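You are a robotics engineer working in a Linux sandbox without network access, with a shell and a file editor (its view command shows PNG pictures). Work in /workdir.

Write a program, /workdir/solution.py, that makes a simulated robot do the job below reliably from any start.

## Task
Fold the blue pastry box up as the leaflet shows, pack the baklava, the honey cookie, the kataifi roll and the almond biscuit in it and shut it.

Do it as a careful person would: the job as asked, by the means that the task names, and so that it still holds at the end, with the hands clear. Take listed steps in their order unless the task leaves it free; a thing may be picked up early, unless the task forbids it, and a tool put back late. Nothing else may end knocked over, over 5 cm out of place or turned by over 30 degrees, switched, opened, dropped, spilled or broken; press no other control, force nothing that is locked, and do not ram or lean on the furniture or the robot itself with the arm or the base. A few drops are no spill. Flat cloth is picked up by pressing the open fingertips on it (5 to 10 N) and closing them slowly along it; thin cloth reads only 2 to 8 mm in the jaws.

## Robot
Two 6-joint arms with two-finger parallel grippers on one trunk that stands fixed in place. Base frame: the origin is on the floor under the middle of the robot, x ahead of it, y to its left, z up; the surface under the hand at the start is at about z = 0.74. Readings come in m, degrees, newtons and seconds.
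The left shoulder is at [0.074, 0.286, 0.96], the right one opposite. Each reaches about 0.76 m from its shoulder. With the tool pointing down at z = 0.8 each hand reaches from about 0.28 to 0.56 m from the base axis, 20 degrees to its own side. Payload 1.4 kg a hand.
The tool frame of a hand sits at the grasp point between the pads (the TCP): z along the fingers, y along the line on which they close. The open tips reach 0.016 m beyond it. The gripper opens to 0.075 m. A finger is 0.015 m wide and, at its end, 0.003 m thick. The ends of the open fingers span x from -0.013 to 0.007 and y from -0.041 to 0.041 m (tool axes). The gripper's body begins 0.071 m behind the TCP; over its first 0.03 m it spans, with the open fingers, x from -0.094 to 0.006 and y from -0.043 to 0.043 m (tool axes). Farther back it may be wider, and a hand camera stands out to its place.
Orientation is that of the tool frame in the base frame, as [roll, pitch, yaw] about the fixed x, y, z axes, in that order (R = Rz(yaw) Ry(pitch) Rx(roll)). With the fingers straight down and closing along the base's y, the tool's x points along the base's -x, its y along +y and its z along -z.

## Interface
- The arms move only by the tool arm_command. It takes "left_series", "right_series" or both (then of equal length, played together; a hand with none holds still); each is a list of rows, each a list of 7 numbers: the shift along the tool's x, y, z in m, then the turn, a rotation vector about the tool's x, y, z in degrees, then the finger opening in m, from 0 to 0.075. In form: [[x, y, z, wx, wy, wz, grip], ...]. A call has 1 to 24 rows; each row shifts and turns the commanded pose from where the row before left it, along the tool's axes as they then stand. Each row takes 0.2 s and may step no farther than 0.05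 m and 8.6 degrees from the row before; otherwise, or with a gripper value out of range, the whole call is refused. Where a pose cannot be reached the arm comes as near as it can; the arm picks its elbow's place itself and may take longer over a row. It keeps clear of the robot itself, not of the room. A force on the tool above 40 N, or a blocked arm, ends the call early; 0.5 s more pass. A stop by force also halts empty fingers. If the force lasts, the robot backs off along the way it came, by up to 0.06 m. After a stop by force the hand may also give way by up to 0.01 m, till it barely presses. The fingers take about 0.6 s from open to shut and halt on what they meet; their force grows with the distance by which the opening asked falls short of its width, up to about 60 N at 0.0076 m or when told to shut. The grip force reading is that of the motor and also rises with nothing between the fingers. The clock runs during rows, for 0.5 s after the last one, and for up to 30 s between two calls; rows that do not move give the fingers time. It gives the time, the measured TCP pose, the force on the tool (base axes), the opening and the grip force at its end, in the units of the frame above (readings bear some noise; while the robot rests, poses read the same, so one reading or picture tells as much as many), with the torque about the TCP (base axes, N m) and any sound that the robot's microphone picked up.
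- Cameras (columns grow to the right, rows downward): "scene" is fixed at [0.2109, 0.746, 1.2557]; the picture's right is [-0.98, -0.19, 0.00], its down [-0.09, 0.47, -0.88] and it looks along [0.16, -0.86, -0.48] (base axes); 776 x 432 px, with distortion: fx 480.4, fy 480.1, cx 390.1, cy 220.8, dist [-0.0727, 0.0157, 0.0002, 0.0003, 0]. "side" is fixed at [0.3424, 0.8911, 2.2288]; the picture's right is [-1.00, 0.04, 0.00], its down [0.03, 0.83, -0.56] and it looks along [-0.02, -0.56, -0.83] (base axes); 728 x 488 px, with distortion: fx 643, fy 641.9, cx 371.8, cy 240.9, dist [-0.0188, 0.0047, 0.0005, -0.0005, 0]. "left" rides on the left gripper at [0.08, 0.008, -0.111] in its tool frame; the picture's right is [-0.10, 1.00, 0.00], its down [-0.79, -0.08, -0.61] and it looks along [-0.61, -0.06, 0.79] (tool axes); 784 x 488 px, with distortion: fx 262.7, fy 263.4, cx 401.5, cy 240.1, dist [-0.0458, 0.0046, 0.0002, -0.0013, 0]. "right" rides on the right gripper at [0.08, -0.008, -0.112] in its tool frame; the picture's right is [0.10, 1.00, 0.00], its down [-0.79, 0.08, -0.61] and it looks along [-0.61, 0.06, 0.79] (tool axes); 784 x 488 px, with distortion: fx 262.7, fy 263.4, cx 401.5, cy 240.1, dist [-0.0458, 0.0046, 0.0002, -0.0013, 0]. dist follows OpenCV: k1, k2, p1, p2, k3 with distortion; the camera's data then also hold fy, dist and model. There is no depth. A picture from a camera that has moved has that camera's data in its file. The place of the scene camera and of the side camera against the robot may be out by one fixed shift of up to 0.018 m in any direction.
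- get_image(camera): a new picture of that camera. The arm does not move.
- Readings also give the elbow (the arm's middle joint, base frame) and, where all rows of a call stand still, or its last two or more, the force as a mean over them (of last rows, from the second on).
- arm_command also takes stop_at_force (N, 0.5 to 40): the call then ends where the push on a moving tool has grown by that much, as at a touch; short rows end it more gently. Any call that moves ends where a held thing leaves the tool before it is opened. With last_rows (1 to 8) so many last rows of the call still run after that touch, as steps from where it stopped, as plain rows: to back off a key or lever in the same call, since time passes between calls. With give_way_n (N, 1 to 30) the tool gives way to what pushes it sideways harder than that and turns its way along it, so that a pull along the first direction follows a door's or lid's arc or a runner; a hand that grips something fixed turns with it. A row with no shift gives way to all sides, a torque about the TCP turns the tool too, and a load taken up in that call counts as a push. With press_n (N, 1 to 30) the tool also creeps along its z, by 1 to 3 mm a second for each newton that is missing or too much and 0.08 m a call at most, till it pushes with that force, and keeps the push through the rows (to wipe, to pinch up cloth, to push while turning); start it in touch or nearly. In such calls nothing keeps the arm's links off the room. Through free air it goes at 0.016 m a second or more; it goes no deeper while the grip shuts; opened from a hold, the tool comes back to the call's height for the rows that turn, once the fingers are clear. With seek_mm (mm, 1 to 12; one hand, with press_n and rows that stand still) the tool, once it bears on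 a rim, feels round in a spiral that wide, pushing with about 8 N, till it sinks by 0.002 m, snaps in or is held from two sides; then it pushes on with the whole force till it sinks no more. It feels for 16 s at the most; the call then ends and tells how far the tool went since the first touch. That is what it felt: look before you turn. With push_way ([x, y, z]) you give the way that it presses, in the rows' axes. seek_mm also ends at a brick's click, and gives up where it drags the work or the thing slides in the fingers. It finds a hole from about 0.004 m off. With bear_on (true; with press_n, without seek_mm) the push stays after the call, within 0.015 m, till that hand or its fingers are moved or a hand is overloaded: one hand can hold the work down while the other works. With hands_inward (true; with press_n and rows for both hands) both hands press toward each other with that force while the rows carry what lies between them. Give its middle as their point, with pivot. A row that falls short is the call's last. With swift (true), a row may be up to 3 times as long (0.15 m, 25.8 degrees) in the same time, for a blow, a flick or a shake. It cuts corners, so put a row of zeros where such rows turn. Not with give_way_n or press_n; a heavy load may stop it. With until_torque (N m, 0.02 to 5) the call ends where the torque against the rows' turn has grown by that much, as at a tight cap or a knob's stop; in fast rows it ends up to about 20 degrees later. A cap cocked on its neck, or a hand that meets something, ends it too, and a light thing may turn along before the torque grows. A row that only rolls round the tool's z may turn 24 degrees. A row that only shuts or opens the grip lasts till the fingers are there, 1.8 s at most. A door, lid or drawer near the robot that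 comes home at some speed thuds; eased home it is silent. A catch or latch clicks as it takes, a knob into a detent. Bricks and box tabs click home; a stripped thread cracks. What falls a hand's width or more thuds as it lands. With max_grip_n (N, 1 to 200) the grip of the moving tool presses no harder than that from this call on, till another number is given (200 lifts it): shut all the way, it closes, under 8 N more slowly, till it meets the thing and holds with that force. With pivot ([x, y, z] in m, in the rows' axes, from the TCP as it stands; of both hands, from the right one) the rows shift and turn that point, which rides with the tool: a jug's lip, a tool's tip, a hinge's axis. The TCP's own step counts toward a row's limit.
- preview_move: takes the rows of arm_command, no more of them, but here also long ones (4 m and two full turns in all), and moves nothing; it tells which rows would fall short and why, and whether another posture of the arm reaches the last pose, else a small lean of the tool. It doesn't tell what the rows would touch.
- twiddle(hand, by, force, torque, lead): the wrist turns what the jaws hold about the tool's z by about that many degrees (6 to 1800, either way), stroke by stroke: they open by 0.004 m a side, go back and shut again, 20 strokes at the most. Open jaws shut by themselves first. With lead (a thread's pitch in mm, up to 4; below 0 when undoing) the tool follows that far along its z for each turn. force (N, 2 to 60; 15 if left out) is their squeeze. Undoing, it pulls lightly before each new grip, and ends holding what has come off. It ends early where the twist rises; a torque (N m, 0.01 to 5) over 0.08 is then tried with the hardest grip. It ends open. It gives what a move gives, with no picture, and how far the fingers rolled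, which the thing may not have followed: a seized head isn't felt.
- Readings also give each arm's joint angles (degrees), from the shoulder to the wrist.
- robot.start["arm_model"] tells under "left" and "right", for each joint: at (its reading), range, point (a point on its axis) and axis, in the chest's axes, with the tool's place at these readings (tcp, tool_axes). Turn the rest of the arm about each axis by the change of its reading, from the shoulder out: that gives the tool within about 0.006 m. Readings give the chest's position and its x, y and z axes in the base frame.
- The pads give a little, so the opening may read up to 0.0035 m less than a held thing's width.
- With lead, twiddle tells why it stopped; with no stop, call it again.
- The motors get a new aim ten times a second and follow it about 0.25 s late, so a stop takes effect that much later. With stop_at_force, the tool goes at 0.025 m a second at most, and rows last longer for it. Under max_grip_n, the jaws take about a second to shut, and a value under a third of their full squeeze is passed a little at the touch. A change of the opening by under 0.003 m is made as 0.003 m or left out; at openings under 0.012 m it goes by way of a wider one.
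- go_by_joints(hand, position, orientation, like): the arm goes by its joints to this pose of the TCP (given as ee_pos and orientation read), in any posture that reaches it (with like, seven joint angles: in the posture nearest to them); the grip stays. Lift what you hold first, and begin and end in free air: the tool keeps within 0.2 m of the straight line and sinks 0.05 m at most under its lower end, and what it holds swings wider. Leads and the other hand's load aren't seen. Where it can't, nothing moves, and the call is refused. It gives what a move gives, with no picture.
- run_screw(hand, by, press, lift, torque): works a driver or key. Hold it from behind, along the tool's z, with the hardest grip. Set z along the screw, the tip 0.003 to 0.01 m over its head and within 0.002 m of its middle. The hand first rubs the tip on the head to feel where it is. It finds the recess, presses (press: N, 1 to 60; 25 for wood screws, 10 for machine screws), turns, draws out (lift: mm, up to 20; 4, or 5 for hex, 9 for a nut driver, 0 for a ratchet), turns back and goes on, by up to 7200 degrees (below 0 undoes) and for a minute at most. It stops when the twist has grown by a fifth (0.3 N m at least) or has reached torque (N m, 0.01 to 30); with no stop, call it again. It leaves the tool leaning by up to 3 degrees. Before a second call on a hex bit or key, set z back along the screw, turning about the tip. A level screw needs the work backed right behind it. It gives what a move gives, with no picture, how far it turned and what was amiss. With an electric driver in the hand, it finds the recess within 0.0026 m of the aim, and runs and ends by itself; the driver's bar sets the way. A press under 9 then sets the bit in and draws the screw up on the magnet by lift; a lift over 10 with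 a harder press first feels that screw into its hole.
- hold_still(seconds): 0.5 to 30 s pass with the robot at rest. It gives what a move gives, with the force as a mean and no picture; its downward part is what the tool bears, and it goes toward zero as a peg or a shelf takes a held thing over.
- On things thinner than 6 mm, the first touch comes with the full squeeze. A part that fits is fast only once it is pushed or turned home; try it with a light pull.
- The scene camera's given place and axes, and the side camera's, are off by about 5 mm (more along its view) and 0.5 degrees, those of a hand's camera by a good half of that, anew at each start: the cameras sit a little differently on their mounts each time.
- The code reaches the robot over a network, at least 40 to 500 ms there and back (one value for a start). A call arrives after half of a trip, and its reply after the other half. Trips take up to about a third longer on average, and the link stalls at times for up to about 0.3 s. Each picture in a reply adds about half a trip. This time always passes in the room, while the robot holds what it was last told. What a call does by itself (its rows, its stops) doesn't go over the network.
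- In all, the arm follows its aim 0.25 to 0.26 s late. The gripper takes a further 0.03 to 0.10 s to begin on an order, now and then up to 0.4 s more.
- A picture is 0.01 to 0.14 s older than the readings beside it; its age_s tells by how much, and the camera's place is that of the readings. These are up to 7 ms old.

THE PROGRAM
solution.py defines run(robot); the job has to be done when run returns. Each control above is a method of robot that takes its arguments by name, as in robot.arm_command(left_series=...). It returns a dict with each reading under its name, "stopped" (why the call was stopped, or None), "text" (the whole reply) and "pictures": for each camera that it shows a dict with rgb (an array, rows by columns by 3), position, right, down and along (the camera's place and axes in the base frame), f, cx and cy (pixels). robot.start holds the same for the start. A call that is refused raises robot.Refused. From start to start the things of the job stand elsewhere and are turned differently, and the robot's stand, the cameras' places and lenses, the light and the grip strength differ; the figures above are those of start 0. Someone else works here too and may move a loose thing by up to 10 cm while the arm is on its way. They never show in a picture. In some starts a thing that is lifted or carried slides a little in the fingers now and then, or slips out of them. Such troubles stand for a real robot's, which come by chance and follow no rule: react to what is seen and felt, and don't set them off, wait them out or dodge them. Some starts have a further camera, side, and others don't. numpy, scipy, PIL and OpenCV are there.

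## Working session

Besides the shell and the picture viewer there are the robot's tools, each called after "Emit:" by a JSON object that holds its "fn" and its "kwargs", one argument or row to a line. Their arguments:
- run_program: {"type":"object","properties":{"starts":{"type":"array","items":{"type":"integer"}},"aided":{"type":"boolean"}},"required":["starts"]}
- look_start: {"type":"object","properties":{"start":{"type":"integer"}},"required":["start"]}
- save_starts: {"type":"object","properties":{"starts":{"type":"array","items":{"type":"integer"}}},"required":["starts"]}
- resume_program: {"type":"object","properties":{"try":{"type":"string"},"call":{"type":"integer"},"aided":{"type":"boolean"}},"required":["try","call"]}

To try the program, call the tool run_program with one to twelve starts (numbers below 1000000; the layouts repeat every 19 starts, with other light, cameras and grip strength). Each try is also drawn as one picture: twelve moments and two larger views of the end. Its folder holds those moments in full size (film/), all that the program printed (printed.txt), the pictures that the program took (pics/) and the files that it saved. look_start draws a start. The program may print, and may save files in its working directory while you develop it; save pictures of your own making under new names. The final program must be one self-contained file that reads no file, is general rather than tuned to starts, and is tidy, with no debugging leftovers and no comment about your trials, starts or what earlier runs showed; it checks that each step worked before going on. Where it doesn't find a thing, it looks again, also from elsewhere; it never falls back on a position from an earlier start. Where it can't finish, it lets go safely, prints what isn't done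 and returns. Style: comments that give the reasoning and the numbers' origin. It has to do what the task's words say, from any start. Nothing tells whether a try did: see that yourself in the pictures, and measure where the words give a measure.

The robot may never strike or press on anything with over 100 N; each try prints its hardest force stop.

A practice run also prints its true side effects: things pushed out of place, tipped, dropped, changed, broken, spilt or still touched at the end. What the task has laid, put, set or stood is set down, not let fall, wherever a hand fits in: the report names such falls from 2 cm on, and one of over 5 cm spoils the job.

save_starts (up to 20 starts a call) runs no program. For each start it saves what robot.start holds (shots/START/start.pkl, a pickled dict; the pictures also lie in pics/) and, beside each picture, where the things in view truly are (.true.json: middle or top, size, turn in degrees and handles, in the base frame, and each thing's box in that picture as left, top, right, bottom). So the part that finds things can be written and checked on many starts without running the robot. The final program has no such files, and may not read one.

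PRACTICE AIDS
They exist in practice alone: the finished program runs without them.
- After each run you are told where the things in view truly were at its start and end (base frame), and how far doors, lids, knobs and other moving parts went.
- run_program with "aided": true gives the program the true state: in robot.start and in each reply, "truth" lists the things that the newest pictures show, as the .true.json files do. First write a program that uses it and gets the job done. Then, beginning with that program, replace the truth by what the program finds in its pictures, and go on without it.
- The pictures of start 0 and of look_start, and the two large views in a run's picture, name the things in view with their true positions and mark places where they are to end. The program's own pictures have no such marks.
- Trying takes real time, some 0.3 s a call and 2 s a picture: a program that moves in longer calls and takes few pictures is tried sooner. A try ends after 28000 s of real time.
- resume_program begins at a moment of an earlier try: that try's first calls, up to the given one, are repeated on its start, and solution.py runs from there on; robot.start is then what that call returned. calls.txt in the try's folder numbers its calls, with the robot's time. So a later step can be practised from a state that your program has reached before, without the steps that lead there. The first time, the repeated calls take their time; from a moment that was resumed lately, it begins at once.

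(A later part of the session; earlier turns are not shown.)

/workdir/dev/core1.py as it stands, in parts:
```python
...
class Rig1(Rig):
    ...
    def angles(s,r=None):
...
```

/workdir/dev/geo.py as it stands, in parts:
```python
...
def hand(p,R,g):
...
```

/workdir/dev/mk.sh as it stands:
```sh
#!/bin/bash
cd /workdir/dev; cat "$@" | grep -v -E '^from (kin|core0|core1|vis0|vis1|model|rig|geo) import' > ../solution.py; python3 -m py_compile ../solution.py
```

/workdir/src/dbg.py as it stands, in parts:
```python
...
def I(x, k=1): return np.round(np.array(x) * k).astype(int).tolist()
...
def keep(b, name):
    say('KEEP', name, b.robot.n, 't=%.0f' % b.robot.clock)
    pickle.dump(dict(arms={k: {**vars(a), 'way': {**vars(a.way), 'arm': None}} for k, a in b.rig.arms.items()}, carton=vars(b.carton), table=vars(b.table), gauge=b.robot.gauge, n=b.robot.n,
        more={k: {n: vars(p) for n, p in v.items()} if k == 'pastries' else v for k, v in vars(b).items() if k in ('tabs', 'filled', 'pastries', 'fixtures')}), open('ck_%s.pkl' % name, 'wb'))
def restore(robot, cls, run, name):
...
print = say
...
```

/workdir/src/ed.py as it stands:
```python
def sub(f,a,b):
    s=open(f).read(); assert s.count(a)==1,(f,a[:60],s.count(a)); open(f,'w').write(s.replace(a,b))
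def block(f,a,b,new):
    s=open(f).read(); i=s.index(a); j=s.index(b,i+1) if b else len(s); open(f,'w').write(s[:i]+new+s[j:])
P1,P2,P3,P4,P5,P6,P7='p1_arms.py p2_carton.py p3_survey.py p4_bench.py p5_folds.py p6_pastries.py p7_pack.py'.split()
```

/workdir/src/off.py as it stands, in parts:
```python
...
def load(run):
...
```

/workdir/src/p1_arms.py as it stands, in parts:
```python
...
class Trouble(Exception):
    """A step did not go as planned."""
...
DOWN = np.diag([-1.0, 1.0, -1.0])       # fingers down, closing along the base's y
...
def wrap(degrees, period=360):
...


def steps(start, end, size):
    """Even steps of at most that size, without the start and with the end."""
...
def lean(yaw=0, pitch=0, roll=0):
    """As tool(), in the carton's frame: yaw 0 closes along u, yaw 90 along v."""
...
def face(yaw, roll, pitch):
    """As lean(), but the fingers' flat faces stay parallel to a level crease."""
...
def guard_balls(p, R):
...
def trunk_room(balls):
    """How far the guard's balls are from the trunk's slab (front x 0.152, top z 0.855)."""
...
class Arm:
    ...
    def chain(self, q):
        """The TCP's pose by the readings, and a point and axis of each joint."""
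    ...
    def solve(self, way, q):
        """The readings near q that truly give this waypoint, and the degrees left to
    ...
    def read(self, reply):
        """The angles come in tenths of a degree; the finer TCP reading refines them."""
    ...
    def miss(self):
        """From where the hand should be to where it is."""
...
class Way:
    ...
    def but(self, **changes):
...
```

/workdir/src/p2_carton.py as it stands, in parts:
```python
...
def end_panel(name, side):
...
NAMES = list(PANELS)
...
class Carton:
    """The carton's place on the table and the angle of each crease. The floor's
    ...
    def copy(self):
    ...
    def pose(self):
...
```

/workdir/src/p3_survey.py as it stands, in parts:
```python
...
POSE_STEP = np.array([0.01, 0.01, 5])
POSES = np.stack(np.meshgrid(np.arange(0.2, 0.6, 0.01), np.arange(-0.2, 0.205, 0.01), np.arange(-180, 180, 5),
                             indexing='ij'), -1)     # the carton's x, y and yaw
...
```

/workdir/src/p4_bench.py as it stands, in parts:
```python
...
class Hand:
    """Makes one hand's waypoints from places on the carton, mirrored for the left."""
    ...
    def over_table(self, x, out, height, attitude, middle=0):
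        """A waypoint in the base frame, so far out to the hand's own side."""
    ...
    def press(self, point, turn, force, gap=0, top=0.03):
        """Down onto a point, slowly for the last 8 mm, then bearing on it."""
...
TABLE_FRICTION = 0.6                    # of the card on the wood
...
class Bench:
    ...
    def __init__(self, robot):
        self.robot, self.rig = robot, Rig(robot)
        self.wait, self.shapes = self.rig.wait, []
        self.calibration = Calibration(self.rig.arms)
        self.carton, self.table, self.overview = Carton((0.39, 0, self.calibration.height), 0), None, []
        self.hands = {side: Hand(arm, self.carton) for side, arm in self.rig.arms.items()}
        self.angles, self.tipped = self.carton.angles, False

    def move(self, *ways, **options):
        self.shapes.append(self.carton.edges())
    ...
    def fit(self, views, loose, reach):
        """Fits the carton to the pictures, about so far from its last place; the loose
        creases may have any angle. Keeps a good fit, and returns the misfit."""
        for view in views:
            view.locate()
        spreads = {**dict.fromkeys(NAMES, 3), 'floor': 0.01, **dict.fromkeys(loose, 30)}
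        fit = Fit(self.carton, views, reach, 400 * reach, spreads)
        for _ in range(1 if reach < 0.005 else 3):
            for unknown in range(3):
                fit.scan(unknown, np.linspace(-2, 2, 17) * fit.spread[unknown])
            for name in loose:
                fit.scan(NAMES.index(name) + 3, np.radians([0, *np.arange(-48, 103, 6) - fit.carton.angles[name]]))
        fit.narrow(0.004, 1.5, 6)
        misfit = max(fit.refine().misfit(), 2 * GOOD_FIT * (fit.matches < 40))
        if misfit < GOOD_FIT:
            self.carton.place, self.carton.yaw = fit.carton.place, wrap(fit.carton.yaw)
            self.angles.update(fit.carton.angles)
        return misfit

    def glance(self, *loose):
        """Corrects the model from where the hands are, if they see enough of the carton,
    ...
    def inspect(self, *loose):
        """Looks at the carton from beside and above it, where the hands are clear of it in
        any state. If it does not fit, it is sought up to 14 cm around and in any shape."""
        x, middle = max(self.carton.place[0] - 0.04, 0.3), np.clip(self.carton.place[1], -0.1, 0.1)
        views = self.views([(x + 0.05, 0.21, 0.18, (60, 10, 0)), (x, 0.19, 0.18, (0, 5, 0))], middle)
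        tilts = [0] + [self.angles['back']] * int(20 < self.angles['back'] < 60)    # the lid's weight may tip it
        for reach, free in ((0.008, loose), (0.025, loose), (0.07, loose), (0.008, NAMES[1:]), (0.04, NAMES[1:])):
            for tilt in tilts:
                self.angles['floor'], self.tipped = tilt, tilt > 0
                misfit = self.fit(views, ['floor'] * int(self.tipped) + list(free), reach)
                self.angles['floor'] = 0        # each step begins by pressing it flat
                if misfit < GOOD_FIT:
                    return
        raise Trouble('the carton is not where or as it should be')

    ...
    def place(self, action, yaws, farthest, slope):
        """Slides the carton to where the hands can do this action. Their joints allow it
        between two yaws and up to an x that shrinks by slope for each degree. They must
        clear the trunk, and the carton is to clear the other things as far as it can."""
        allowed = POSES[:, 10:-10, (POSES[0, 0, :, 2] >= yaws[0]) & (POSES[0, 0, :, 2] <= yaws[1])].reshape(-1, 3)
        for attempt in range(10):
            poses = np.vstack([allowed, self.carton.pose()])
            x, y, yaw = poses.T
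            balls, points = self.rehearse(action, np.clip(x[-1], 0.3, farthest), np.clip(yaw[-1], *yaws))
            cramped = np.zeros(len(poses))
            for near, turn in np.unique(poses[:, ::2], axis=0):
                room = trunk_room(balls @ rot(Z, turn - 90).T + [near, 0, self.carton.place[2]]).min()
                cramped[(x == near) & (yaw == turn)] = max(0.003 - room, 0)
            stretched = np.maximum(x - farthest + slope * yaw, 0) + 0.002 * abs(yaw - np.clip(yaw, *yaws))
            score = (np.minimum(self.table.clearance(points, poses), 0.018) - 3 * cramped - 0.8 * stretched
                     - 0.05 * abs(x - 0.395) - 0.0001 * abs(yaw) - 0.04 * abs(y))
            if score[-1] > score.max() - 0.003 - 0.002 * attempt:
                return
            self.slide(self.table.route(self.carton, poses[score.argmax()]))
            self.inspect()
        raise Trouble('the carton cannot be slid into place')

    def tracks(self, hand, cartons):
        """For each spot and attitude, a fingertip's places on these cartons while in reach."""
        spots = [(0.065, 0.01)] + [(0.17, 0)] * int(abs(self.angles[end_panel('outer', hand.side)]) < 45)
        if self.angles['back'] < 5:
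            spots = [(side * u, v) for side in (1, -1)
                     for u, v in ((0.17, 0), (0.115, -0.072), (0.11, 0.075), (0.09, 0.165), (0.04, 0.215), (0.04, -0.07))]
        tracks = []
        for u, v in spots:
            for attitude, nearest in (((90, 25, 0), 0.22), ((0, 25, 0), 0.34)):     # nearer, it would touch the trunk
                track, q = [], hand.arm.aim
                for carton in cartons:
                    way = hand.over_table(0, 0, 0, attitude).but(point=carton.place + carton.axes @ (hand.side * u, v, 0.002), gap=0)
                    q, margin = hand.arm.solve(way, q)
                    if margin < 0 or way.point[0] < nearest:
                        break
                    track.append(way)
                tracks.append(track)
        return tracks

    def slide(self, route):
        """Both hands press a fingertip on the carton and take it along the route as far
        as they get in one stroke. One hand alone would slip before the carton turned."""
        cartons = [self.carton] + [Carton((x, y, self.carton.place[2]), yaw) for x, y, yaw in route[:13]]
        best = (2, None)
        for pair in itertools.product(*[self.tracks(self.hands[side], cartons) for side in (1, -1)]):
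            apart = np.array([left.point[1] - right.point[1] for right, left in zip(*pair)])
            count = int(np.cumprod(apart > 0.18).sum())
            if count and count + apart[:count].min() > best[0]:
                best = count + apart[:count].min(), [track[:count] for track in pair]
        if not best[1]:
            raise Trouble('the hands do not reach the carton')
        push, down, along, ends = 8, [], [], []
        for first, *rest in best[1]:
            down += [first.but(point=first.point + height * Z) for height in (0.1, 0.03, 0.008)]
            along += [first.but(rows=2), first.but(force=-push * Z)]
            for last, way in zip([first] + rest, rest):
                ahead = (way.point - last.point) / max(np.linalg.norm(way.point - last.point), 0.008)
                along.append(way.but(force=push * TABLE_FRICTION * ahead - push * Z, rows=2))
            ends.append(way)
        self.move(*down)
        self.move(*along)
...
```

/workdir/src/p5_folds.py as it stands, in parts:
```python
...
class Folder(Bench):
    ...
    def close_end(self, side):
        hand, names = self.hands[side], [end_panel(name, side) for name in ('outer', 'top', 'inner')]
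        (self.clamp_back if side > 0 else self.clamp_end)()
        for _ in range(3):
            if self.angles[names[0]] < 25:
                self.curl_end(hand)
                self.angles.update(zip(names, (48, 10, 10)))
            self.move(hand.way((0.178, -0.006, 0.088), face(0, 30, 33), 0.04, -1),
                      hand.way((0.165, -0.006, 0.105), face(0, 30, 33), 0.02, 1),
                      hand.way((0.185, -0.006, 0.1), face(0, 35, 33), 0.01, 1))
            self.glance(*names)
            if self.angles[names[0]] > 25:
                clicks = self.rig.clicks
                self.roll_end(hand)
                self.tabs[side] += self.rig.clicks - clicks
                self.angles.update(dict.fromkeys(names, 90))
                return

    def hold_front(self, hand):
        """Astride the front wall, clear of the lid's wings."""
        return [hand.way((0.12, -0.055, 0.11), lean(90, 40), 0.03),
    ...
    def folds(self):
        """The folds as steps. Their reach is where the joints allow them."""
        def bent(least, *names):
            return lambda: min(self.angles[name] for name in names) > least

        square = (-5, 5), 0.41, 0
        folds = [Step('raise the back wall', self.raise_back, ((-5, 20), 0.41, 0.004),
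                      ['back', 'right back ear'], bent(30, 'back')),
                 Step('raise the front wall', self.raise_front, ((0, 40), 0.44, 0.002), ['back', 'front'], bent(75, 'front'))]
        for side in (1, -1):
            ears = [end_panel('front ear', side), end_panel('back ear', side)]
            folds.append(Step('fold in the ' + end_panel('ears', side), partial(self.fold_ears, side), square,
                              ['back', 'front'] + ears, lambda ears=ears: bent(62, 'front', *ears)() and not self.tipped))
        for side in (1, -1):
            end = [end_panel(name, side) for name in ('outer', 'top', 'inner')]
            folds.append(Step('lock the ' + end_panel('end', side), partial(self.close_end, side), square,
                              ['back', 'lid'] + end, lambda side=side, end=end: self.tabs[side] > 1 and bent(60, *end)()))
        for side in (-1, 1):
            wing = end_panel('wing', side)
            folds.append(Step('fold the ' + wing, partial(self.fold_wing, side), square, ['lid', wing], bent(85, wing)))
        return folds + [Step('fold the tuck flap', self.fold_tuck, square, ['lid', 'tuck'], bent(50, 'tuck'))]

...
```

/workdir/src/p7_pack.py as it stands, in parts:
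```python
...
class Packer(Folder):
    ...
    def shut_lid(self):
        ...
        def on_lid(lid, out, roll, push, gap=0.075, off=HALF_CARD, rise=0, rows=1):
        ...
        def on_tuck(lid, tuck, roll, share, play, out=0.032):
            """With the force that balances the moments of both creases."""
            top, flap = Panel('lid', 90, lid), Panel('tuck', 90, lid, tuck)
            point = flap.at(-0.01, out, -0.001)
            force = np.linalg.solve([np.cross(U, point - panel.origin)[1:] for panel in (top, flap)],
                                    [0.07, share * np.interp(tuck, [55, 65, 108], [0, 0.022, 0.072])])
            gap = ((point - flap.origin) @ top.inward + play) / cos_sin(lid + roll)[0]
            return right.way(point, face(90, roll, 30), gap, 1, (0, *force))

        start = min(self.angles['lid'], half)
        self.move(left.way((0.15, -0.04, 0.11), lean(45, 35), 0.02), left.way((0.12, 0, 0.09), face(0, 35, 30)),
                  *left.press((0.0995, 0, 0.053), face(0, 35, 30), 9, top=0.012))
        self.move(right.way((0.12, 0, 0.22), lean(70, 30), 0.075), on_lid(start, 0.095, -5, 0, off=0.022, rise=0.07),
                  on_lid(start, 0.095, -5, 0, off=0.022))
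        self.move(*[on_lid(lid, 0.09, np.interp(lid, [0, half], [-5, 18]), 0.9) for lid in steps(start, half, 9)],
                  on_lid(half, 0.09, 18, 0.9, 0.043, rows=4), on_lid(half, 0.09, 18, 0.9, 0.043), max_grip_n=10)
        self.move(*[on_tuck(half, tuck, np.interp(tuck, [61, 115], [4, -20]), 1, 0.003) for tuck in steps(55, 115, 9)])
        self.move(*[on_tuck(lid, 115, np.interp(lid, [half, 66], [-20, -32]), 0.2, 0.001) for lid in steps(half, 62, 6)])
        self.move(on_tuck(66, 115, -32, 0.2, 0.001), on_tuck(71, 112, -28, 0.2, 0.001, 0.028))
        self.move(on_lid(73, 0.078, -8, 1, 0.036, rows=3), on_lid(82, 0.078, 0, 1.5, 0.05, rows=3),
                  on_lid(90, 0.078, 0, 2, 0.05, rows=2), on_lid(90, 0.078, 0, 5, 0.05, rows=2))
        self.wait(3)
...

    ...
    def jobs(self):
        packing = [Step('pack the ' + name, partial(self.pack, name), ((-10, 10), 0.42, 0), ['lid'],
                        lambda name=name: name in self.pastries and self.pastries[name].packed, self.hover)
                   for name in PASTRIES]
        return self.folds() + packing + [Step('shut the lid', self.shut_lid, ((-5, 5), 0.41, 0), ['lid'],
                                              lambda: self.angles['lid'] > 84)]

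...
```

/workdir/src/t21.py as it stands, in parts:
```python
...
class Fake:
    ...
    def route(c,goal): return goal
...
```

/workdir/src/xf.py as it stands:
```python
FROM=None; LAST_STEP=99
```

```bash
cd /workdir/src; python3 rd.py 089_start0 312 318 | cut -c1-170; python3 rd.py 089_start0 325 327 | cut -c1-170; echo; python3 rd.py 089_start4 114 122| cut -c1-170; python3 rd.py 089_start4 199 207| cut -c1-170;  python3 rd.py 089_start4 212 216| cut -c1-170; python3 rd.py 089_start4 398 401| cut -c1-170; python3 rd.py 089_start4 542 546| cut -c1-170; python3 rd.py 089_start4 602 613| cut -c1-170
```

```text
313 arm_ 490 | [331, -240, 941] [178, 6, -178] F[1, 0, 0] g74.5 | [328, 144, 937] [-179, 4, -180] F[4, -1, 1] g74.9
316 arm_ 497 | [384, -110, 830] [-177, 27, -86] F[1, 0, 0] g0.0 | [359, 125, 812] [-178, 25, 91] F[0, 0, -1] g0.0
317 arm_ 498 | [384, -110, 830] [-177, 27, -86] F[-1, 0, -1] g0.0 | [359, 124, 812] [-178, 25, 91] F[0, 0, -1] g0.0
318 arm_ 499 | [385, -111, 830] [-177, 27, -87] F[-1, 0, 0] g20.5 | [361, 123, 814] [-178, 25, 91] F[1, -1, -1] g20.2
326 arm_ 511 | [389, -109, 790] [-178, 28, -87] F[1, 1, 0] g0.0 | [364, 120, 786] [-180, 26, 90] F[0, 1, -1] g0.0
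327 arm_ 512 | [389, -109, 790] [-178, 28, -87] F[0, 0, 0] g0.0 | [364, 119, 786] [-180, 26, 90] F[0, 0, -2] g0.0

114 arm_ 158 | [274, -185, 765] [176, 23, -93] F[0, 0, 2] g0.0 | [287, 40, 779] [175, 30, 86] F[1, 0, 1] g0.0
115 arm_ 162 | [422, -166, 754] [177, 21, -94] F[-6, -9, 10] g0.0 | [275, 38, 769] [178, 29, 87] F[4, 0, 14] g0.0
116 arm_ 163 | [422, -163, 755] [176, 21, -94] F[-4, -9, 9] g0.0 | [268, 38, 769] [179, 30, 87] F[6, -1, 8] g0.0
117 arm_ 164 | [423, -158, 755] [176, 18, -95] F[-4, -12, 12] g0.0 | [263, 38, 767] [-180, 28, 88] F[2, 3, 10] g0.0
118 arm_ 165 | [424, -154, 755] [177, 16, -96] F[-1, -13, 12] g0.0 | [263, 38, 766] [-178, 27, 89] F[1, 3, 16] g0.0
119 arm_ 166 | [424, -151, 755] [178, 15, -96] F[-5, -15, 13] g0.0 | [264, 38, 765] [-176, 26, 90] F[1, 4, 16] g0.0
120 arm_ 169 | [425, -149, 860] [176, 24, -93] F[-1, 0, -2] g0.0 | [276, 32, 870] [176, 30, 86] F[0, 1, -1] g0.0
121 arm_ 170 | [351, -228, 939] [177, 6, -122] F[3, 0, 0] g74.9 | [364, 191, 940] [177, 15, 117] F[-2, 1, -1] g74.9
199 arm_ 291 | [460, -140, 770] [176, 23, -93] F[0, 0, 2] g0.0 | [238, 108, 778] [175, 30, 85] F[0, 0, 2] g0.0
200 arm_ 296 | [333, -236, 754] [177, 24, -92] F[5, 1, 3] g0.0 | [316, 106, 767] [177, 28, 87] F[-5, 2, 10] g0.0
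201 arm_ 297 | [340, -236, 754] [174, 23, -94] F[-9, -1, 8] g0.0 | [320, 101, 766] [178, 29, 87] F[2, 0, 10] g0.0
202 arm_ 298 | [342, -236, 755] [169, 23, -96] F[-11, 0, 11] g0.0 | [322, 103, 765] [180, 28, 88] F[-2, 0, 12] g0.0
203 arm_ 299 | [344, -236, 756] [166, 22, -98] F[-12, -1, 12] g0.0 | [324, 103, 764] [-179, 28, 88] F[0, 1, 13] g0.0
204 arm_ 300 | [345, -235, 757] [163, 21, -100] F[-12, 0, 12] g0.0 | [325, 103, 764] [-178, 28, 89] F[0, 2, 13] g0.0
205 arm_ 303 | [354, -234, 858] [176, 24, -93] F[-1, 1, -2] g0.0 | [332, 103, 868] [175, 30, 86] F[0, -1, -2] g0.0
206 arm_ 304 | [350, -273, 936] [177, 7, -122] F[2, 0, 0] g74.9 | [360, 138, 941] [178, 16, 117] F[-4, 1, -1] g74.9
212 arm_ 313 | [478, -188, 766] [176, 24, -94] F[0, 0, 2] g0.0 | [314, 100, 777] [174, 30, 85] F[-1, 0, 2] g0.0
213 arm_ 315 | [458, -198, 757] [176, 24, -93] F[-2, 0, 2] g0.0 | [312, 103, 770] [175, 30, 85] F[0, 0, 3] g0.0
214 arm_ 317 | [343, -243, 756] [173, 23, -94] F[5, 1, 10] g0.3 | [326, 91, 767] [176, 28, 86] F[-4, -3, 10] g0.0
215 arm_ 318 | [344, -245, 757] [172, 23, -95] F[2, 2, 8] g0.3 | [326, 91, 766] [176, 28, 86] F[-4, -1, 12] g0.0
216 arm_ 319 | [344, -245, 757] [171, 23, -95] F[2, 1, 12] g0.3 | [327, 91, 766] [178, 28, 87] F[-6, 0, 13] g0.0
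398 arm_ 625 | [425, -70, 808] [-171, 26, -88] F[2, -3, 17] g0.0 | [384, 150, 777] [174, 28, 86] F[0, 0, 5] g0.0
399 arm_ 627 | [430, -74, 766] [-171, 25, -88] F[-1, -1, 1] g0.0 | [383, 157, 768] [174, 28, 86] F[2, 1, 4] g0.0
400 arm_ 629 | [446, -76, 764] [-172, 24, -88] F[-2, 0, 3] g0.0 | [391, 161, 765] [176, 27, 87] F[-7, 1, 10] g0.0
401 arm_ 630 | [417, -83, 764] [-171, 26, -88] F[3, 2, 2] g0.0 | [408, 156, 765] [175, 26, 87] F[-7, 1, 10] g0.0
542 arm_ 837 | [277, -371, 769] [178, 6, -151] F[1, 0, 1] g55.7 | [351, 177, 942] [-177, 10, 179] F[1, 1, 1] g74.6
543 arm_ 840 | [276, -371, 766] [177, 6, -152] F[0, 0, 1] g27.2 | [351, 177, 942] [-177, 10, 179] F[2, 0, 0] g74.6
544 arm_ 842 | [277, -371, 811] [177, 6, -152] F[1, 1, -2] g18.2 | [351, 177, 942] [-177, 10, 179] F[2, 0, 1] g74.6
545 arm_ 843 | [275, -372, 841] [177, 6, -152] F[-2, 0, -2] g36.2 | [351, 177, 942] [-177, 10, 179] F[0, 1, -1] g74.6
546 arm_ 844 | [275, -372, 841] [177, 6, -152] F[-1, 1, -1] g36.2 | [351, 178, 942] [-177, 10, 179] F[-1, 0, 0] g74.6
602 arm_ 916 | [340, -202, 938] [-178, 2, 179] F[1, 0, 0] g74.6 | [370, 97, 832] [-136, 28, -160] F[-1, 1, 3] g0.0
603 arm_ 918 | [340, -202, 938] [-178, 2, 179] F[2, 0, 0] g74.6 | [329, 120, 781] [-147, 21, -163] F[-1, -1, 2] g0.0
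604 arm_ 922 | [464, -7, 874] [-177, 28, -89] F[-5, -3, -1] g74.6 | [329, 120, 780] [-147, 21, -163] F[-1, 0, 1] g0.0
605 arm_ 925 | [356, -8, 878] [155, 25, -101] F[-1, 0, 1] g49.6 | [328, 120, 780] [-147, 21, -163] F[0, 0, 1] g0.0
606 arm_ 928 | [381, -8, 859] [-157, 26, -80] F[3, 1, 2] g35.2 | [328, 120, 780] [-147, 21, -163] F[0, 0, 0] g0.0
607 arm_ 930 | [383, 0, 858] [-141, 25, -74] F[0, -3, 10] g35.8 | [328, 120, 780] [-147, 21, -163] F[0, 0, 1] g0.0
608 arm_ 931 | [378, 1, 837] [-144, 25, -74] F[-2, -3, 4] g38.7 | [328, 120, 780] [-147, 21, -163] F[0, 0, 1] g0.0
609 arm_ 934 | [352, -1, 819] [-178, 29, -89] F[2, 0, 12] g49.9 | [328, 120, 780] [-147, 21, -163] F[0, -1, 1] g0.0
610 hold 937 | [352, -1, 819] [-178, 29, -89] F[0, -1, 13] g49.9 | [328, 120, 780] [-147, 21, -163] F[-1, 0, 1] g0.0
611 arm_ 938 | [354, 0, 820] [-178, 30, -89] F[0, -1, 8] g49.9 | [364, 100, 816] [-138, 27, -161] F[2, -1, -3] g0.0
612 arm_ 939 | [354, 0, 820] [-178, 30, -89] F[-1, -1, 7] g49.9 | [367, 102, 818] [-137, 27, -160] F[1, -1, -2] g20.5
613 arm_ 941 | [340, -12, 886] [177, 28, -91] F[-2, 0, -2] g49.6 | [372, 98, 903] [-136, 29, -159] F[2, -1, -2] g20.5
```

View /workdir/runs/089_start4/film.png

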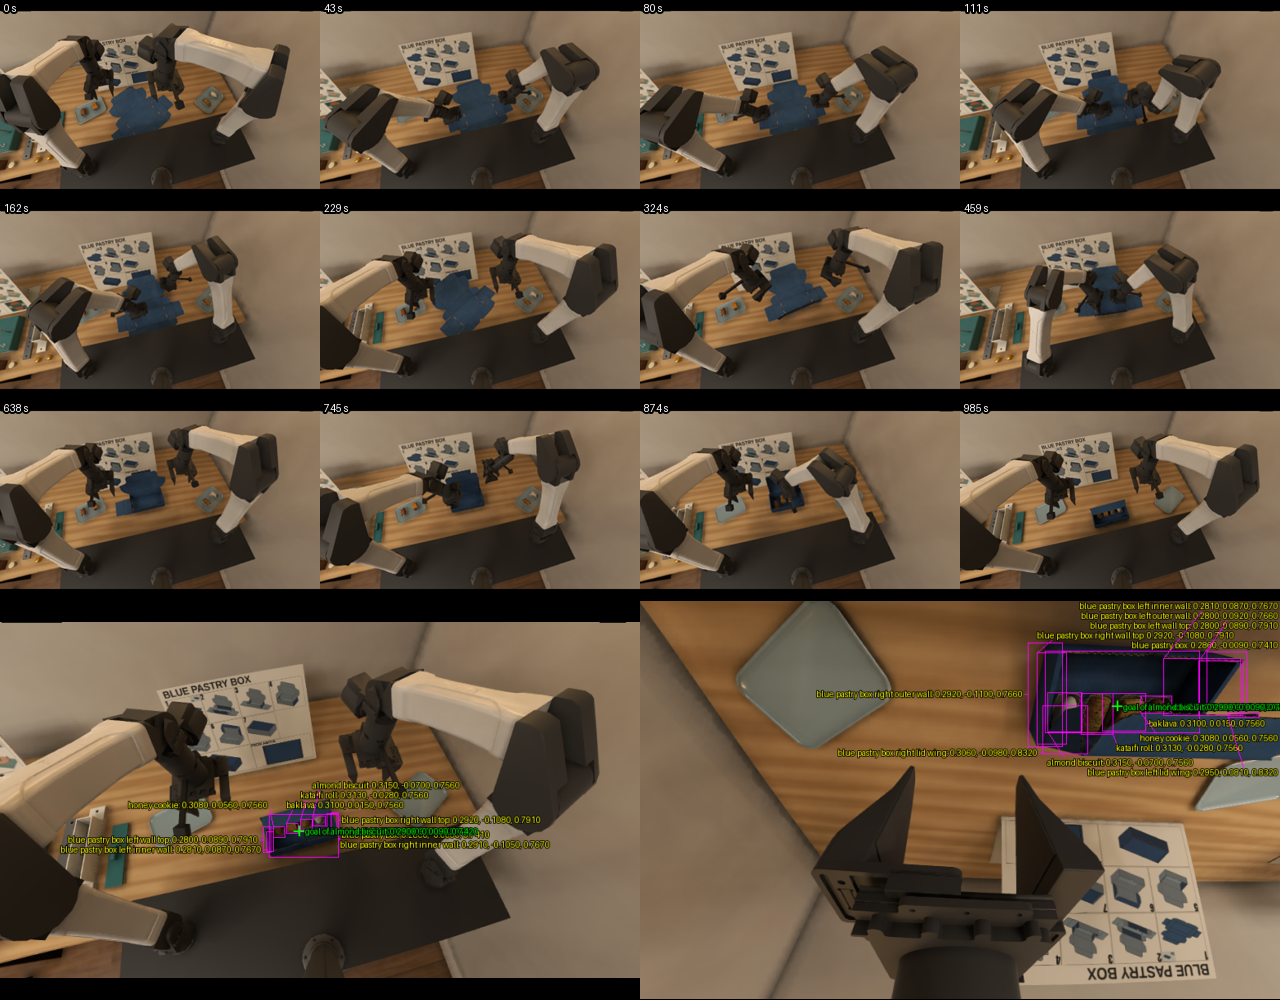

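```bash
cd /workdir/src; python3 - <<'E'
from ed import *
block(P4,"    def tracks(",None,'''    def tracks(self, hand, cartons):
        """For each spot and attitude, a fingertip's places on these cartons while in reach.
        It presses down on a flat panel, or else against the outside of a locked end."""
        attitudes, force = [(90, 12, 0), (90, 25, 0), (0, 25, 0)], -8 * Z - 3 * U * bool(self.rigid)
        if end_panel('outer', hand.side) in self.rigid:
            spots, attitudes, force = [(0.103, -0.035, 0.035)], [(90, 40, 0)], -3 * U
        elif self.angles[end_panel('outer', hand.side)] > 25:
            spots = [(0.05, -0.015, 0.002)]
        elif self.angles['back'] > 5:
            spots = [(u, v, 0.002) for u, v in ((0.18, 0), (0.18, 0.03), (0.18, -0.03), (0.14, 0.03))]
        else:
            spots = [(side * u, v, 0.002) for side in (1, -1)
                     for u, v in ((0.17, 0), (0.115, -0.072), (0.11, 0.075), (0.09, 0.165), (0.04, 0.215), (0.04, -0.07))]
        tracks = []
        for spot, attitude in itertools.product(spots, attitudes):
            track, q = [], hand.arm.aim
            for carton in cartons:
                way = Hand(hand.arm, carton).way(spot, DOWN, force=force).but(turn=hand.over_table(0, 0, 0, attitude).turn)
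                q, margin = hand.arm.solve(way, q)
                if margin < 0 or trunk_room(guard_balls(*hand.arm.chain(q)[:2])) < 0.005:
                    break
                track.append(way)
            tracks.append(track)
        return tracks

    def slide(self, route):
        """Both hands press a fingertip on the carton and take it along the route as far
        as they get in one stroke. One hand alone would slip before the carton turned.
        Far apart and upright is best: a slanted fingertip jams one way and slips the other."""
        cartons = [self.carton] + [Carton((x, y, self.carton.place[2]), yaw) for x, y, yaw in route[:13]]
        best = (0, None)
        for pair in itertools.product(*[self.tracks(self.hands[side], cartons) for side in (1, -1)]):
            apart = np.array([left.point[1] - right.point[1] for right, left in zip(*pair)])
            count = int(np.cumprod(apart > 0.18).sum())
            merit = count + apart[:count].min() - sum(track[0].turn[2, 2] for track in pair) / 2 if count > 1 else 0
            if merit > best[0]:
                best = merit, [track[:count] for track in pair]
        if not best[1]:
            raise Trouble('the hands do not reach the carton')

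        def clear(way, share, height=0):        # backed off against the way that it presses
            off = -0.008 * way.force / np.linalg.norm(way.force)
            return way.but(point=way.point + share * off + height * Z, force=(0, 0, 0), rows=2)

        down, along, ends = [], [], [track[-1] for track in best[1]]
        for first, *rest in best[1]:
            down += [clear(first, 2, 0.085), clear(first, 2, 0.015), clear(first, 1)]
            along += [clear(first, 0), first.but(rows=2)]
            for last, way in zip([first] + rest, rest):
                ahead = (way.point - last.point) / max(np.linalg.norm(way.point - last.point), 0.008)
                along.append(way.but(force=way.force + TABLE_FRICTION * (0.7 - way.force[2]) * ahead, rows=2))
        self.move(*down)
        self.move(*along)
        for _ in range(2):              # the soft wrists trail by what friction takes beyond that
            short = [(end.point - end.arm.way.point - end.arm.miss()) * [1, 1, 0] for end in ends]
            if 0.003 < np.linalg.norm(short, axis=1).max() < 0.025:
                self.move(*[end.arm.way.but(point=end.arm.way.point + more) for end, more in zip(ends, short)])
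        self.move(*[way for end in ends for way in (end.but(rows=2), clear(end, 0), clear(end, 1), clear(end, 2, 0.085))])
        self.carton.place, self.carton.yaw = cartons[len(rest)].place, cartons[len(rest)].yaw
''')
sub(P4,"        self.angles, self.tipped = self.carton.angles, False\n","        self.angles, self.tipped = self.carton.angles, False\n        self.rigid = set()              # the creases that locked ends hold square\n")
sub(P4,'''        spreads = {**dict.fromkeys(NAMES, 3), 'floor': 0.01, **dict.fromkeys(loose, 30)}
''','''        self.angles.update(dict.fromkeys(self.rigid, 90))
        spreads = {**dict.fromkeys(NAMES, 3), **dict.fromkeys([*self.rigid, 'floor'], 0.3), **dict.fromkeys(loose, 30)}
''')
sub(P4,'''        for reach, free in ((0.008, loose), (0.025, loose), (0.07, loose), (0.008, NAMES[1:]), (0.04, NAMES[1:])):
''','''        every = [name for name in NAMES[1:] if name in loose or name not in self.rigid]
        for reach, free in ((0.008, loose), (0.025, loose), (0.008, every), (0.07, loose), (0.04, every)):
''')
sub(P4,"allowed = POSES[:, 10:-10, ","allowed = POSES[:, 13:-13, ")
sub(P4,'''                     - 0.05 * abs(x - 0.395) - 0.0001 * abs(yaw) - 0.04 * abs(y))
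            if score[-1] > score.max() - 0.003 - 0.002 * attempt:
                return
            self.slide(self.table.route(self.carton, poses[score.argmax()]))
''','''                     - 0.05 * abs(x - 0.39) - 0.0001 * abs(yaw) - 0.04 * abs(y))
            goal = poses[np.argmax(score - 0.0002 * abs(wrap(poses - poses[-1]) / POSE_STEP).sum(1))]
            if score[-1] > score.max() - 0.005 - 0.002 * attempt or (abs(wrap(goal - poses[-1]) / POSE_STEP) < 0.35).all():
                return
            self.slide(self.table.route(self.carton, goal))
''')
sub(P5,'''                self.angles.update(dict.fromkeys(names, 90))
                return
''','''                self.angles.update(dict.fromkeys(names, 90))
                if self.tabs[side] > 1:
                    self.rigid |= {'front', 'back', end_panel('front ear', side), end_panel('back ear', side), *names}
                return
''')
sub(P5,"square = (-5, 5), 0.41, 0","square, roomy = ((-5, 5), 0.41, 0), ((-10, 10), 0.43, 0)")
sub(P5,"partial(self.fold_wing, side), square,","partial(self.fold_wing, side), roomy,")
sub(P5,"self.fold_tuck, square,","self.fold_tuck, roomy,")
sub(P7,"((-10, 10), 0.42, 0)","((-10, 10), 0.43, 0)")
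sub(P7,'''        start = min(self.angles['lid'], half)
        self.move(left.way((0.15, -0.04, 0.11), lean(45, 35), 0.02), left.way((0.12, 0, 0.09), face(0, 35, 30)),
                  *left.press((0.0995, 0, 0.053), face(0, 35, 30), 9, top=0.012))
        self.move(right.way((0.12, 0, 0.22), lean(70, 30), 0.075), on_lid(start, 0.095, -5, 0, off=0.022, rise=0.07),
                  on_lid(start, 0.095, -5, 0, off=0.022))
        self.move(*[on_lid(lid, 0.09, np.interp(lid, [0, half], [-5, 18]), 0.9) for lid in steps(start, half, 9)],
                  on_lid(half, 0.09, 18, 0.9, 0.043, rows=4), on_lid(half, 0.09, 18, 0.9, 0.043), max_grip_n=10)
        self.move(*[on_tuck(half, tuck, np.interp(tuck, [61, 115], [4, -20]), 1, 0.003) for tuck in steps(55, 115, 9)])
        self.move(*[on_tuck(lid, 115, np.interp(lid, [half, 66], [-20, -32]), 0.2, 0.001) for lid in steps(half, 62, 6)])
        self.move(on_tuck(66, 115, -32, 0.2, 0.001), on_tuck(71, 112, -28, 0.2, 0.001, 0.028))
        self.move(on_lid(73, 0.078, -8, 1, 0.036, rows=3), on_lid(82, 0.078, 0, 1.5, 0.05, rows=3),
''','''        def on_end(rise, push=0, rows=1):       # the outer fingertip hooks over the wall's edge
            return left.way((0.0965, 0, 0.052 + rise), face(0, 35, 30), 0.005, 1, -push * Z, rows=rows)

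        start = self.angles['lid']
        self.move(left.way((0.15, -0.04, 0.11), lean(45, 35), 0.02), left.way((0.12, 0, 0.09), face(0, 35, 30), 0.02),
                  on_end(0.014), right.way((0.12, 0, 0.22), lean(70, 30), 0.075))
        self.glance()
        self.move(on_end(0.006), on_end(0, rows=2), on_end(0, 3, 2), on_end(0, 9, 3))
        if self.rig.script is None and np.linalg.norm(left.arm.miss()) > 0.015:
            raise Trouble('the finger slid off the end wall')
        if start < 58:                  # beyond that, the tuck flap is in already
            self.move(on_lid(start, 0.095, -5, 0, off=0.022, rise=0.07), on_lid(start, 0.095, -5, 0, off=0.022))
            self.move(*[on_lid(lid, 0.09, np.interp(lid, [0, half], [-5, 18]), 0.9) for lid in steps(start, half, 9)],
                      on_lid(half, 0.09, 18, 0.9, 0.043, rows=4), on_lid(half, 0.09, 18, 0.9, 0.043), max_grip_n=10)
            self.move(*[on_tuck(half, tuck, np.interp(tuck, [61, 115], [4, -20]), 1, 0.003) for tuck in steps(55, 115, 9)])
            self.move(*[on_tuck(lid, 115, np.interp(lid, [half, 66], [-20, -32]), 0.2, 0.001) for lid in steps(half, 62, 6)])
            self.move(on_tuck(66, 115, -32, 0.2, 0.001), on_tuck(71, 112, -28, 0.2, 0.001, 0.028))
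        else:
            self.move(on_lid(start, 0.078, -8, 0, 0.05, rise=0.04))
        self.move(on_lid(73, 0.078, -8, 1, 0.036, rows=3), on_lid(82, 0.078, 0, 1.5, 0.05, rows=3),
''')
sub(P7,'''((-5, 5), 0.41, 0), ['lid'],
                                              lambda: self.angles['lid'] > 84)]''','''((-10, 5), 0.42, 0), ['lid', 'tuck'],
                                              lambda: min(self.angles['lid'], self.angles['tuck'] + 5) > 84)]''')
sub('dbg.py',"('tabs', 'filled'","('tabs', 'rigid', 'filled'")
E
python3 t21.py 0,1,4 087_start0 087_start4 087_start1 | cut -c1-330; cat > t22.py <<'E'
exec(open('/workdir/src/off.py').read())
class Fake:
    Refused=ValueError; start=pickle.load(open('/workdir/shots/18/start.pkl','rb'))
for run,ck,goal in (('089_start4','1',(0.33,0,40)),('089_start4','2',(0.34,-0.05,5)),('089_start0','1',(0.35,-0.01,35)),('089_start0','5',(0.39,-0.06,0)),('089_start4','13',(0.39,0.02,0)),('087_start2','0',(0.35,0,10))):
    b=restore(Fake,Packer,run,ck); b.rig.script=[]
    for s in(1,-1):
        if b.tabs[s]>1: b.rigid|={end_panel('outer',s)}
    if ck=='13': b.carton.place[0]=0.28
    W=[]; mv=b.move; b.move=lambda *w,**k:(W.append(w),mv(*w,**k))
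    r=b.table.route(b.carton,np.array(goal)); c0=b.carton.copy(); t=time.time(); b.slide(r)
    print(run,ck,len(r),I(b.carton.pose()*[1e3,1e3,1]),[(I((w.point-c0.place)@c0.axes,1e3),I(np.degrees(np.arccos(-w.turn[2,2])))) for w in W[0][2::3]],round(time.time()-t,1))
E
python3 t22.py
```

```text
087_start0 [292, -43, 13]
  0:[292, -43, 13] c14 t15 | 1:[350, -10, 35] c19 t12 | 2:[350, -60, 0] c25 t2 | 3:[360, -60, 0] c17 t6 | 4:[360, -60, 0] c17 t3 | 5:[360, -60, 0] c17 t5 | 6:[360, -60, 0] c126 t48 | 7:[360, -60, 0] c126 t49 | 8:[360, -60, 0] c57 t49 | 9:[360, -60, 0] c110 t20 | 10:[360, -60, 0] c110 t20 | 11:[360, -60, 0] c110 t20 | 12:[360, -6
087_start4 [253, 3, 22]
  0:[280, 0, 0] c-5 t5 | 1:[320, 0, 40] c3 t0 | 2:[340, -60, 5] c18 t8 | 3:[350, 0, -5] c3 t9 | 4:[360, 0, -5] c-6 t5 | 5:[360, 0, -5] c57 t4 | 6:[360, 0, -5] c105 t48 | 7:[360, 0, -5] c105 t37 | 8:[360, 0, -5] c37 t44 | 9:[360, 0, -5] c88 t19 | 10:[360, 0, -5] c88 t19 | 11:[360, 0, -5] c88 t19 | 12:[360, 0, -5] c88 t19 | 13:[36
087_start1 [301, 15, 6]
  0:[301, 15, 6] c18 t31 | 1:[350, -10, 35] c18 t13 | 2:[390, -10, 0] c17 t36 | 3:[390, -10, 0] c17 t33 | 4:[390, -10, 0] c17 t30 | 5:[390, -10, 0] c118 t33 | 6:[390, -10, 0] c118 t74 | 7:[390, -10, 0] c118 t76 | 8:[390, -10, 0] c57 t78 | 9:[390, -10, 0] c109 t51 | 10:[390, -10, 0] c109 t51 | 11:[390, -10, 0] c109 t51 | 12:[390,
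089_start4 1 8 [330, 0, 40] [([180, -30, 10], 12), ([-140, 30, 10], 12)] 0.4
089_start4 2 9 [340, -50, 5] [([180, -30, 10], 12), ([-180, 30, 10], 12)] 0.5
089_start0 1 6 [350, -10, 35] [([180, -30, 10], 12), ([-180, 30, 10], 12)] 0.4
089_start0 5 3 [390, -60, 0] [([111, -35, 35], 40), ([-183, -30, 9], 12)] 0.2
089_start4 13 11 [390, 20, 0] [([111, -35, 35], 40), ([-111, -35, 35], 40)] 0.2
087_start2 0 3 [350, 0, 10] [([170, 0, 10], 12), ([-170, 0, 10], 12)] 0.9
```

```bash
cd /workdir/src && ls -la && wc -l p*.py && cat go.sh mk.sh sum.sh logs.sh
```

```text
total 312
drwxr-xr-x  2 agent agent  4096 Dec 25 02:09 .
drwxr-xr-x 11 agent agent  4096 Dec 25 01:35 ..
-rw-r--r--  1 agent agent  3524 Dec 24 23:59 crit.pkl
-rw-r--r--  1 agent agent  7363 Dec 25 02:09 dbg.py
-rw-r--r--  1 agent agent  2944 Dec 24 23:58 dry.py
-rw-r--r--  1 agent agent   362 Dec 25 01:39 ed.py
-rw-r--r--  1 agent agent   982 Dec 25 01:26 g1.py
-rw-r--r--  1 agent agent  1351 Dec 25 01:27 g2.py
-rw-r--r--  1 agent agent  1132 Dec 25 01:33 g3.py
-rw-r--r--  1 agent agent   609 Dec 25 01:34 g4.py
-rwxr-xr-x  1 agent agent   290 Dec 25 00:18 go.sh
-rw-r--r--  1 agent agent 19896 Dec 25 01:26 guard.pkl
-rwxr-xr-x  1 agent agent   147 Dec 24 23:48 logs.sh
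-rwxr-xr-x  1 agent agent   105 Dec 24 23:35 mk.sh
-rw-r--r--  1 agent agent  1269 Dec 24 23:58 off.py
-rw-r--r--  1 agent agent 17796 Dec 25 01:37 p1_arms.py
-rw-r--r--  1 agent agent 15705 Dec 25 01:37 p2_carton.py
-rw-r--r--  1 agent agent  8877 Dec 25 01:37 p3_survey.py
-rw-r--r--  1 agent agent 13224 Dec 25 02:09 p4_bench.py
-rw-r--r--  1 agent agent 23110 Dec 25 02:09 p5_folds.py
-rw-r--r--  1 agent agent  4114 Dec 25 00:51 p6_pastries.py
-rw-r--r--  1 agent agent 13895 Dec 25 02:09 p7_pack.py
-rw-r--r--  1 agent agent   639 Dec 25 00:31 rd.py
-rw-r--r--  1 agent agent  2796 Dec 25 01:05 rf.py
-rwxr-xr-x  1 agent agent   342 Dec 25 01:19 sum.sh
-rw-r--r--  1 agent agent  1435 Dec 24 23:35 t0.py
-rw-r--r--  1 agent agent  1122 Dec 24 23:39 t1.py
-rw-r--r--  1 agent agent   572 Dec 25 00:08 t10.py
-rw-r--r--  1 agent agent   299 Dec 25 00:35 t11.py
-rw-r--r--  1 agent agent   616 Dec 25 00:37 t12.py
-rw-r--r--  1 agent agent  1638 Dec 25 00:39 t13.py
-rw-r--r--  1 agent agent  1373 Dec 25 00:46 t14.py
-rw-r--r--  1 agent agent   998 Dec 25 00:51 t15.py
-rw-r--r--  1 agent agent  1321 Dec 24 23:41 t2.py
-rw-r--r--  1 agent agent  1486 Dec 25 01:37 t20.py
-rw-r--r--  1 agent agent  1434 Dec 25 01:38 t21.py
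-rw-r--r--  1 agent agent   860 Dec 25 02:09 t22.py
-rw-r--r--  1 agent agent  1191 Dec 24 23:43 t3.py
-rw-r--r--  1 agent agent  1280 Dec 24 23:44 t4.py
-rw-r--r--  1 agent agent   569 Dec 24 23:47 t5.py
-rw-r--r--  1 agent agent   132 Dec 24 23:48 t6.py
-rw-r--r--  1 agent agent   146 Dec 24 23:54 t7.py
-rw-r--r--  1 agent agent   475 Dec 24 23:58 t8.py
-rw-r--r--  1 agent agent   672 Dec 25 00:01 t9.py
-rw-r--r--  1 agent agent   677 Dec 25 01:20 tr.py
-rw-r--r--  1 agent agent   723 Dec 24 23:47 x1.py
-rw-r--r--  1 agent agent  1019 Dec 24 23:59 x2.py
-rw-r--r--  1 agent agent   570 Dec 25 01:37 x3.py
-rw-r--r--  1 agent agent  1454 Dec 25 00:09 x4.py
-rw-r--r--  1 agent agent   980 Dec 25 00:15 x5.py
-rw-r--r--  1 agent agent   882 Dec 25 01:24 x6.py
-rw-r--r--  1 agent agent    24 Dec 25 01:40 xf.py
  383 p1_arms.py
  310 p2_carton.py
  165 p3_survey.py
  223 p4_bench.py
  409 p5_folds.py
   81 p6_pastries.py
  220 p7_pack.py
 1791 total
#!/bin/bash
# go.sh [run ck [last]]  builds solution.py for a whole or resumed run
cd /workdir/src
if [ -n "$2" ]; then echo "FROM=('$1','$2'); LAST_STEP=${3:-99}" > xf.py; grep "KEEP $2 " ../runs/$1/log.txt; else echo "FROM=None; LAST_STEP=${1:-99}" > xf.py; fi
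./mk.sh dbg.py x3.py xf.py
#!/bin/bash
cd /workdir/src; cat p[0-9]_*.py "$@" > ../solution.py; python3 -m py_compile ../solution.py
#!/bin/bash
# short account of the newest batch
cd /workdir/runs; n=${1:-$(ls -d [0-9]*|tail -1|cut -c1-3)}; for d in ${n}_*; do echo "== $d $(grep KEEP $d/log.txt | awk '{printf "%s:%s ",$2,$3}') $(grep KEEP $d/log.txt | tail -1 | cut -d' ' -f4)"; grep -E "STOP|Trouble|NOFIT|Error|thud|crack" $d/log.txt | cut -c1-150 | head -${2:-6}; done
#!/bin/bash
cd /workdir/runs; n=$(ls -d [0-9]*|tail -1|cut -c1-3); for d in ${n}_*; do echo "== $d"; cut -c1-220 $d/log.txt | tail -${1:-60}; done
```

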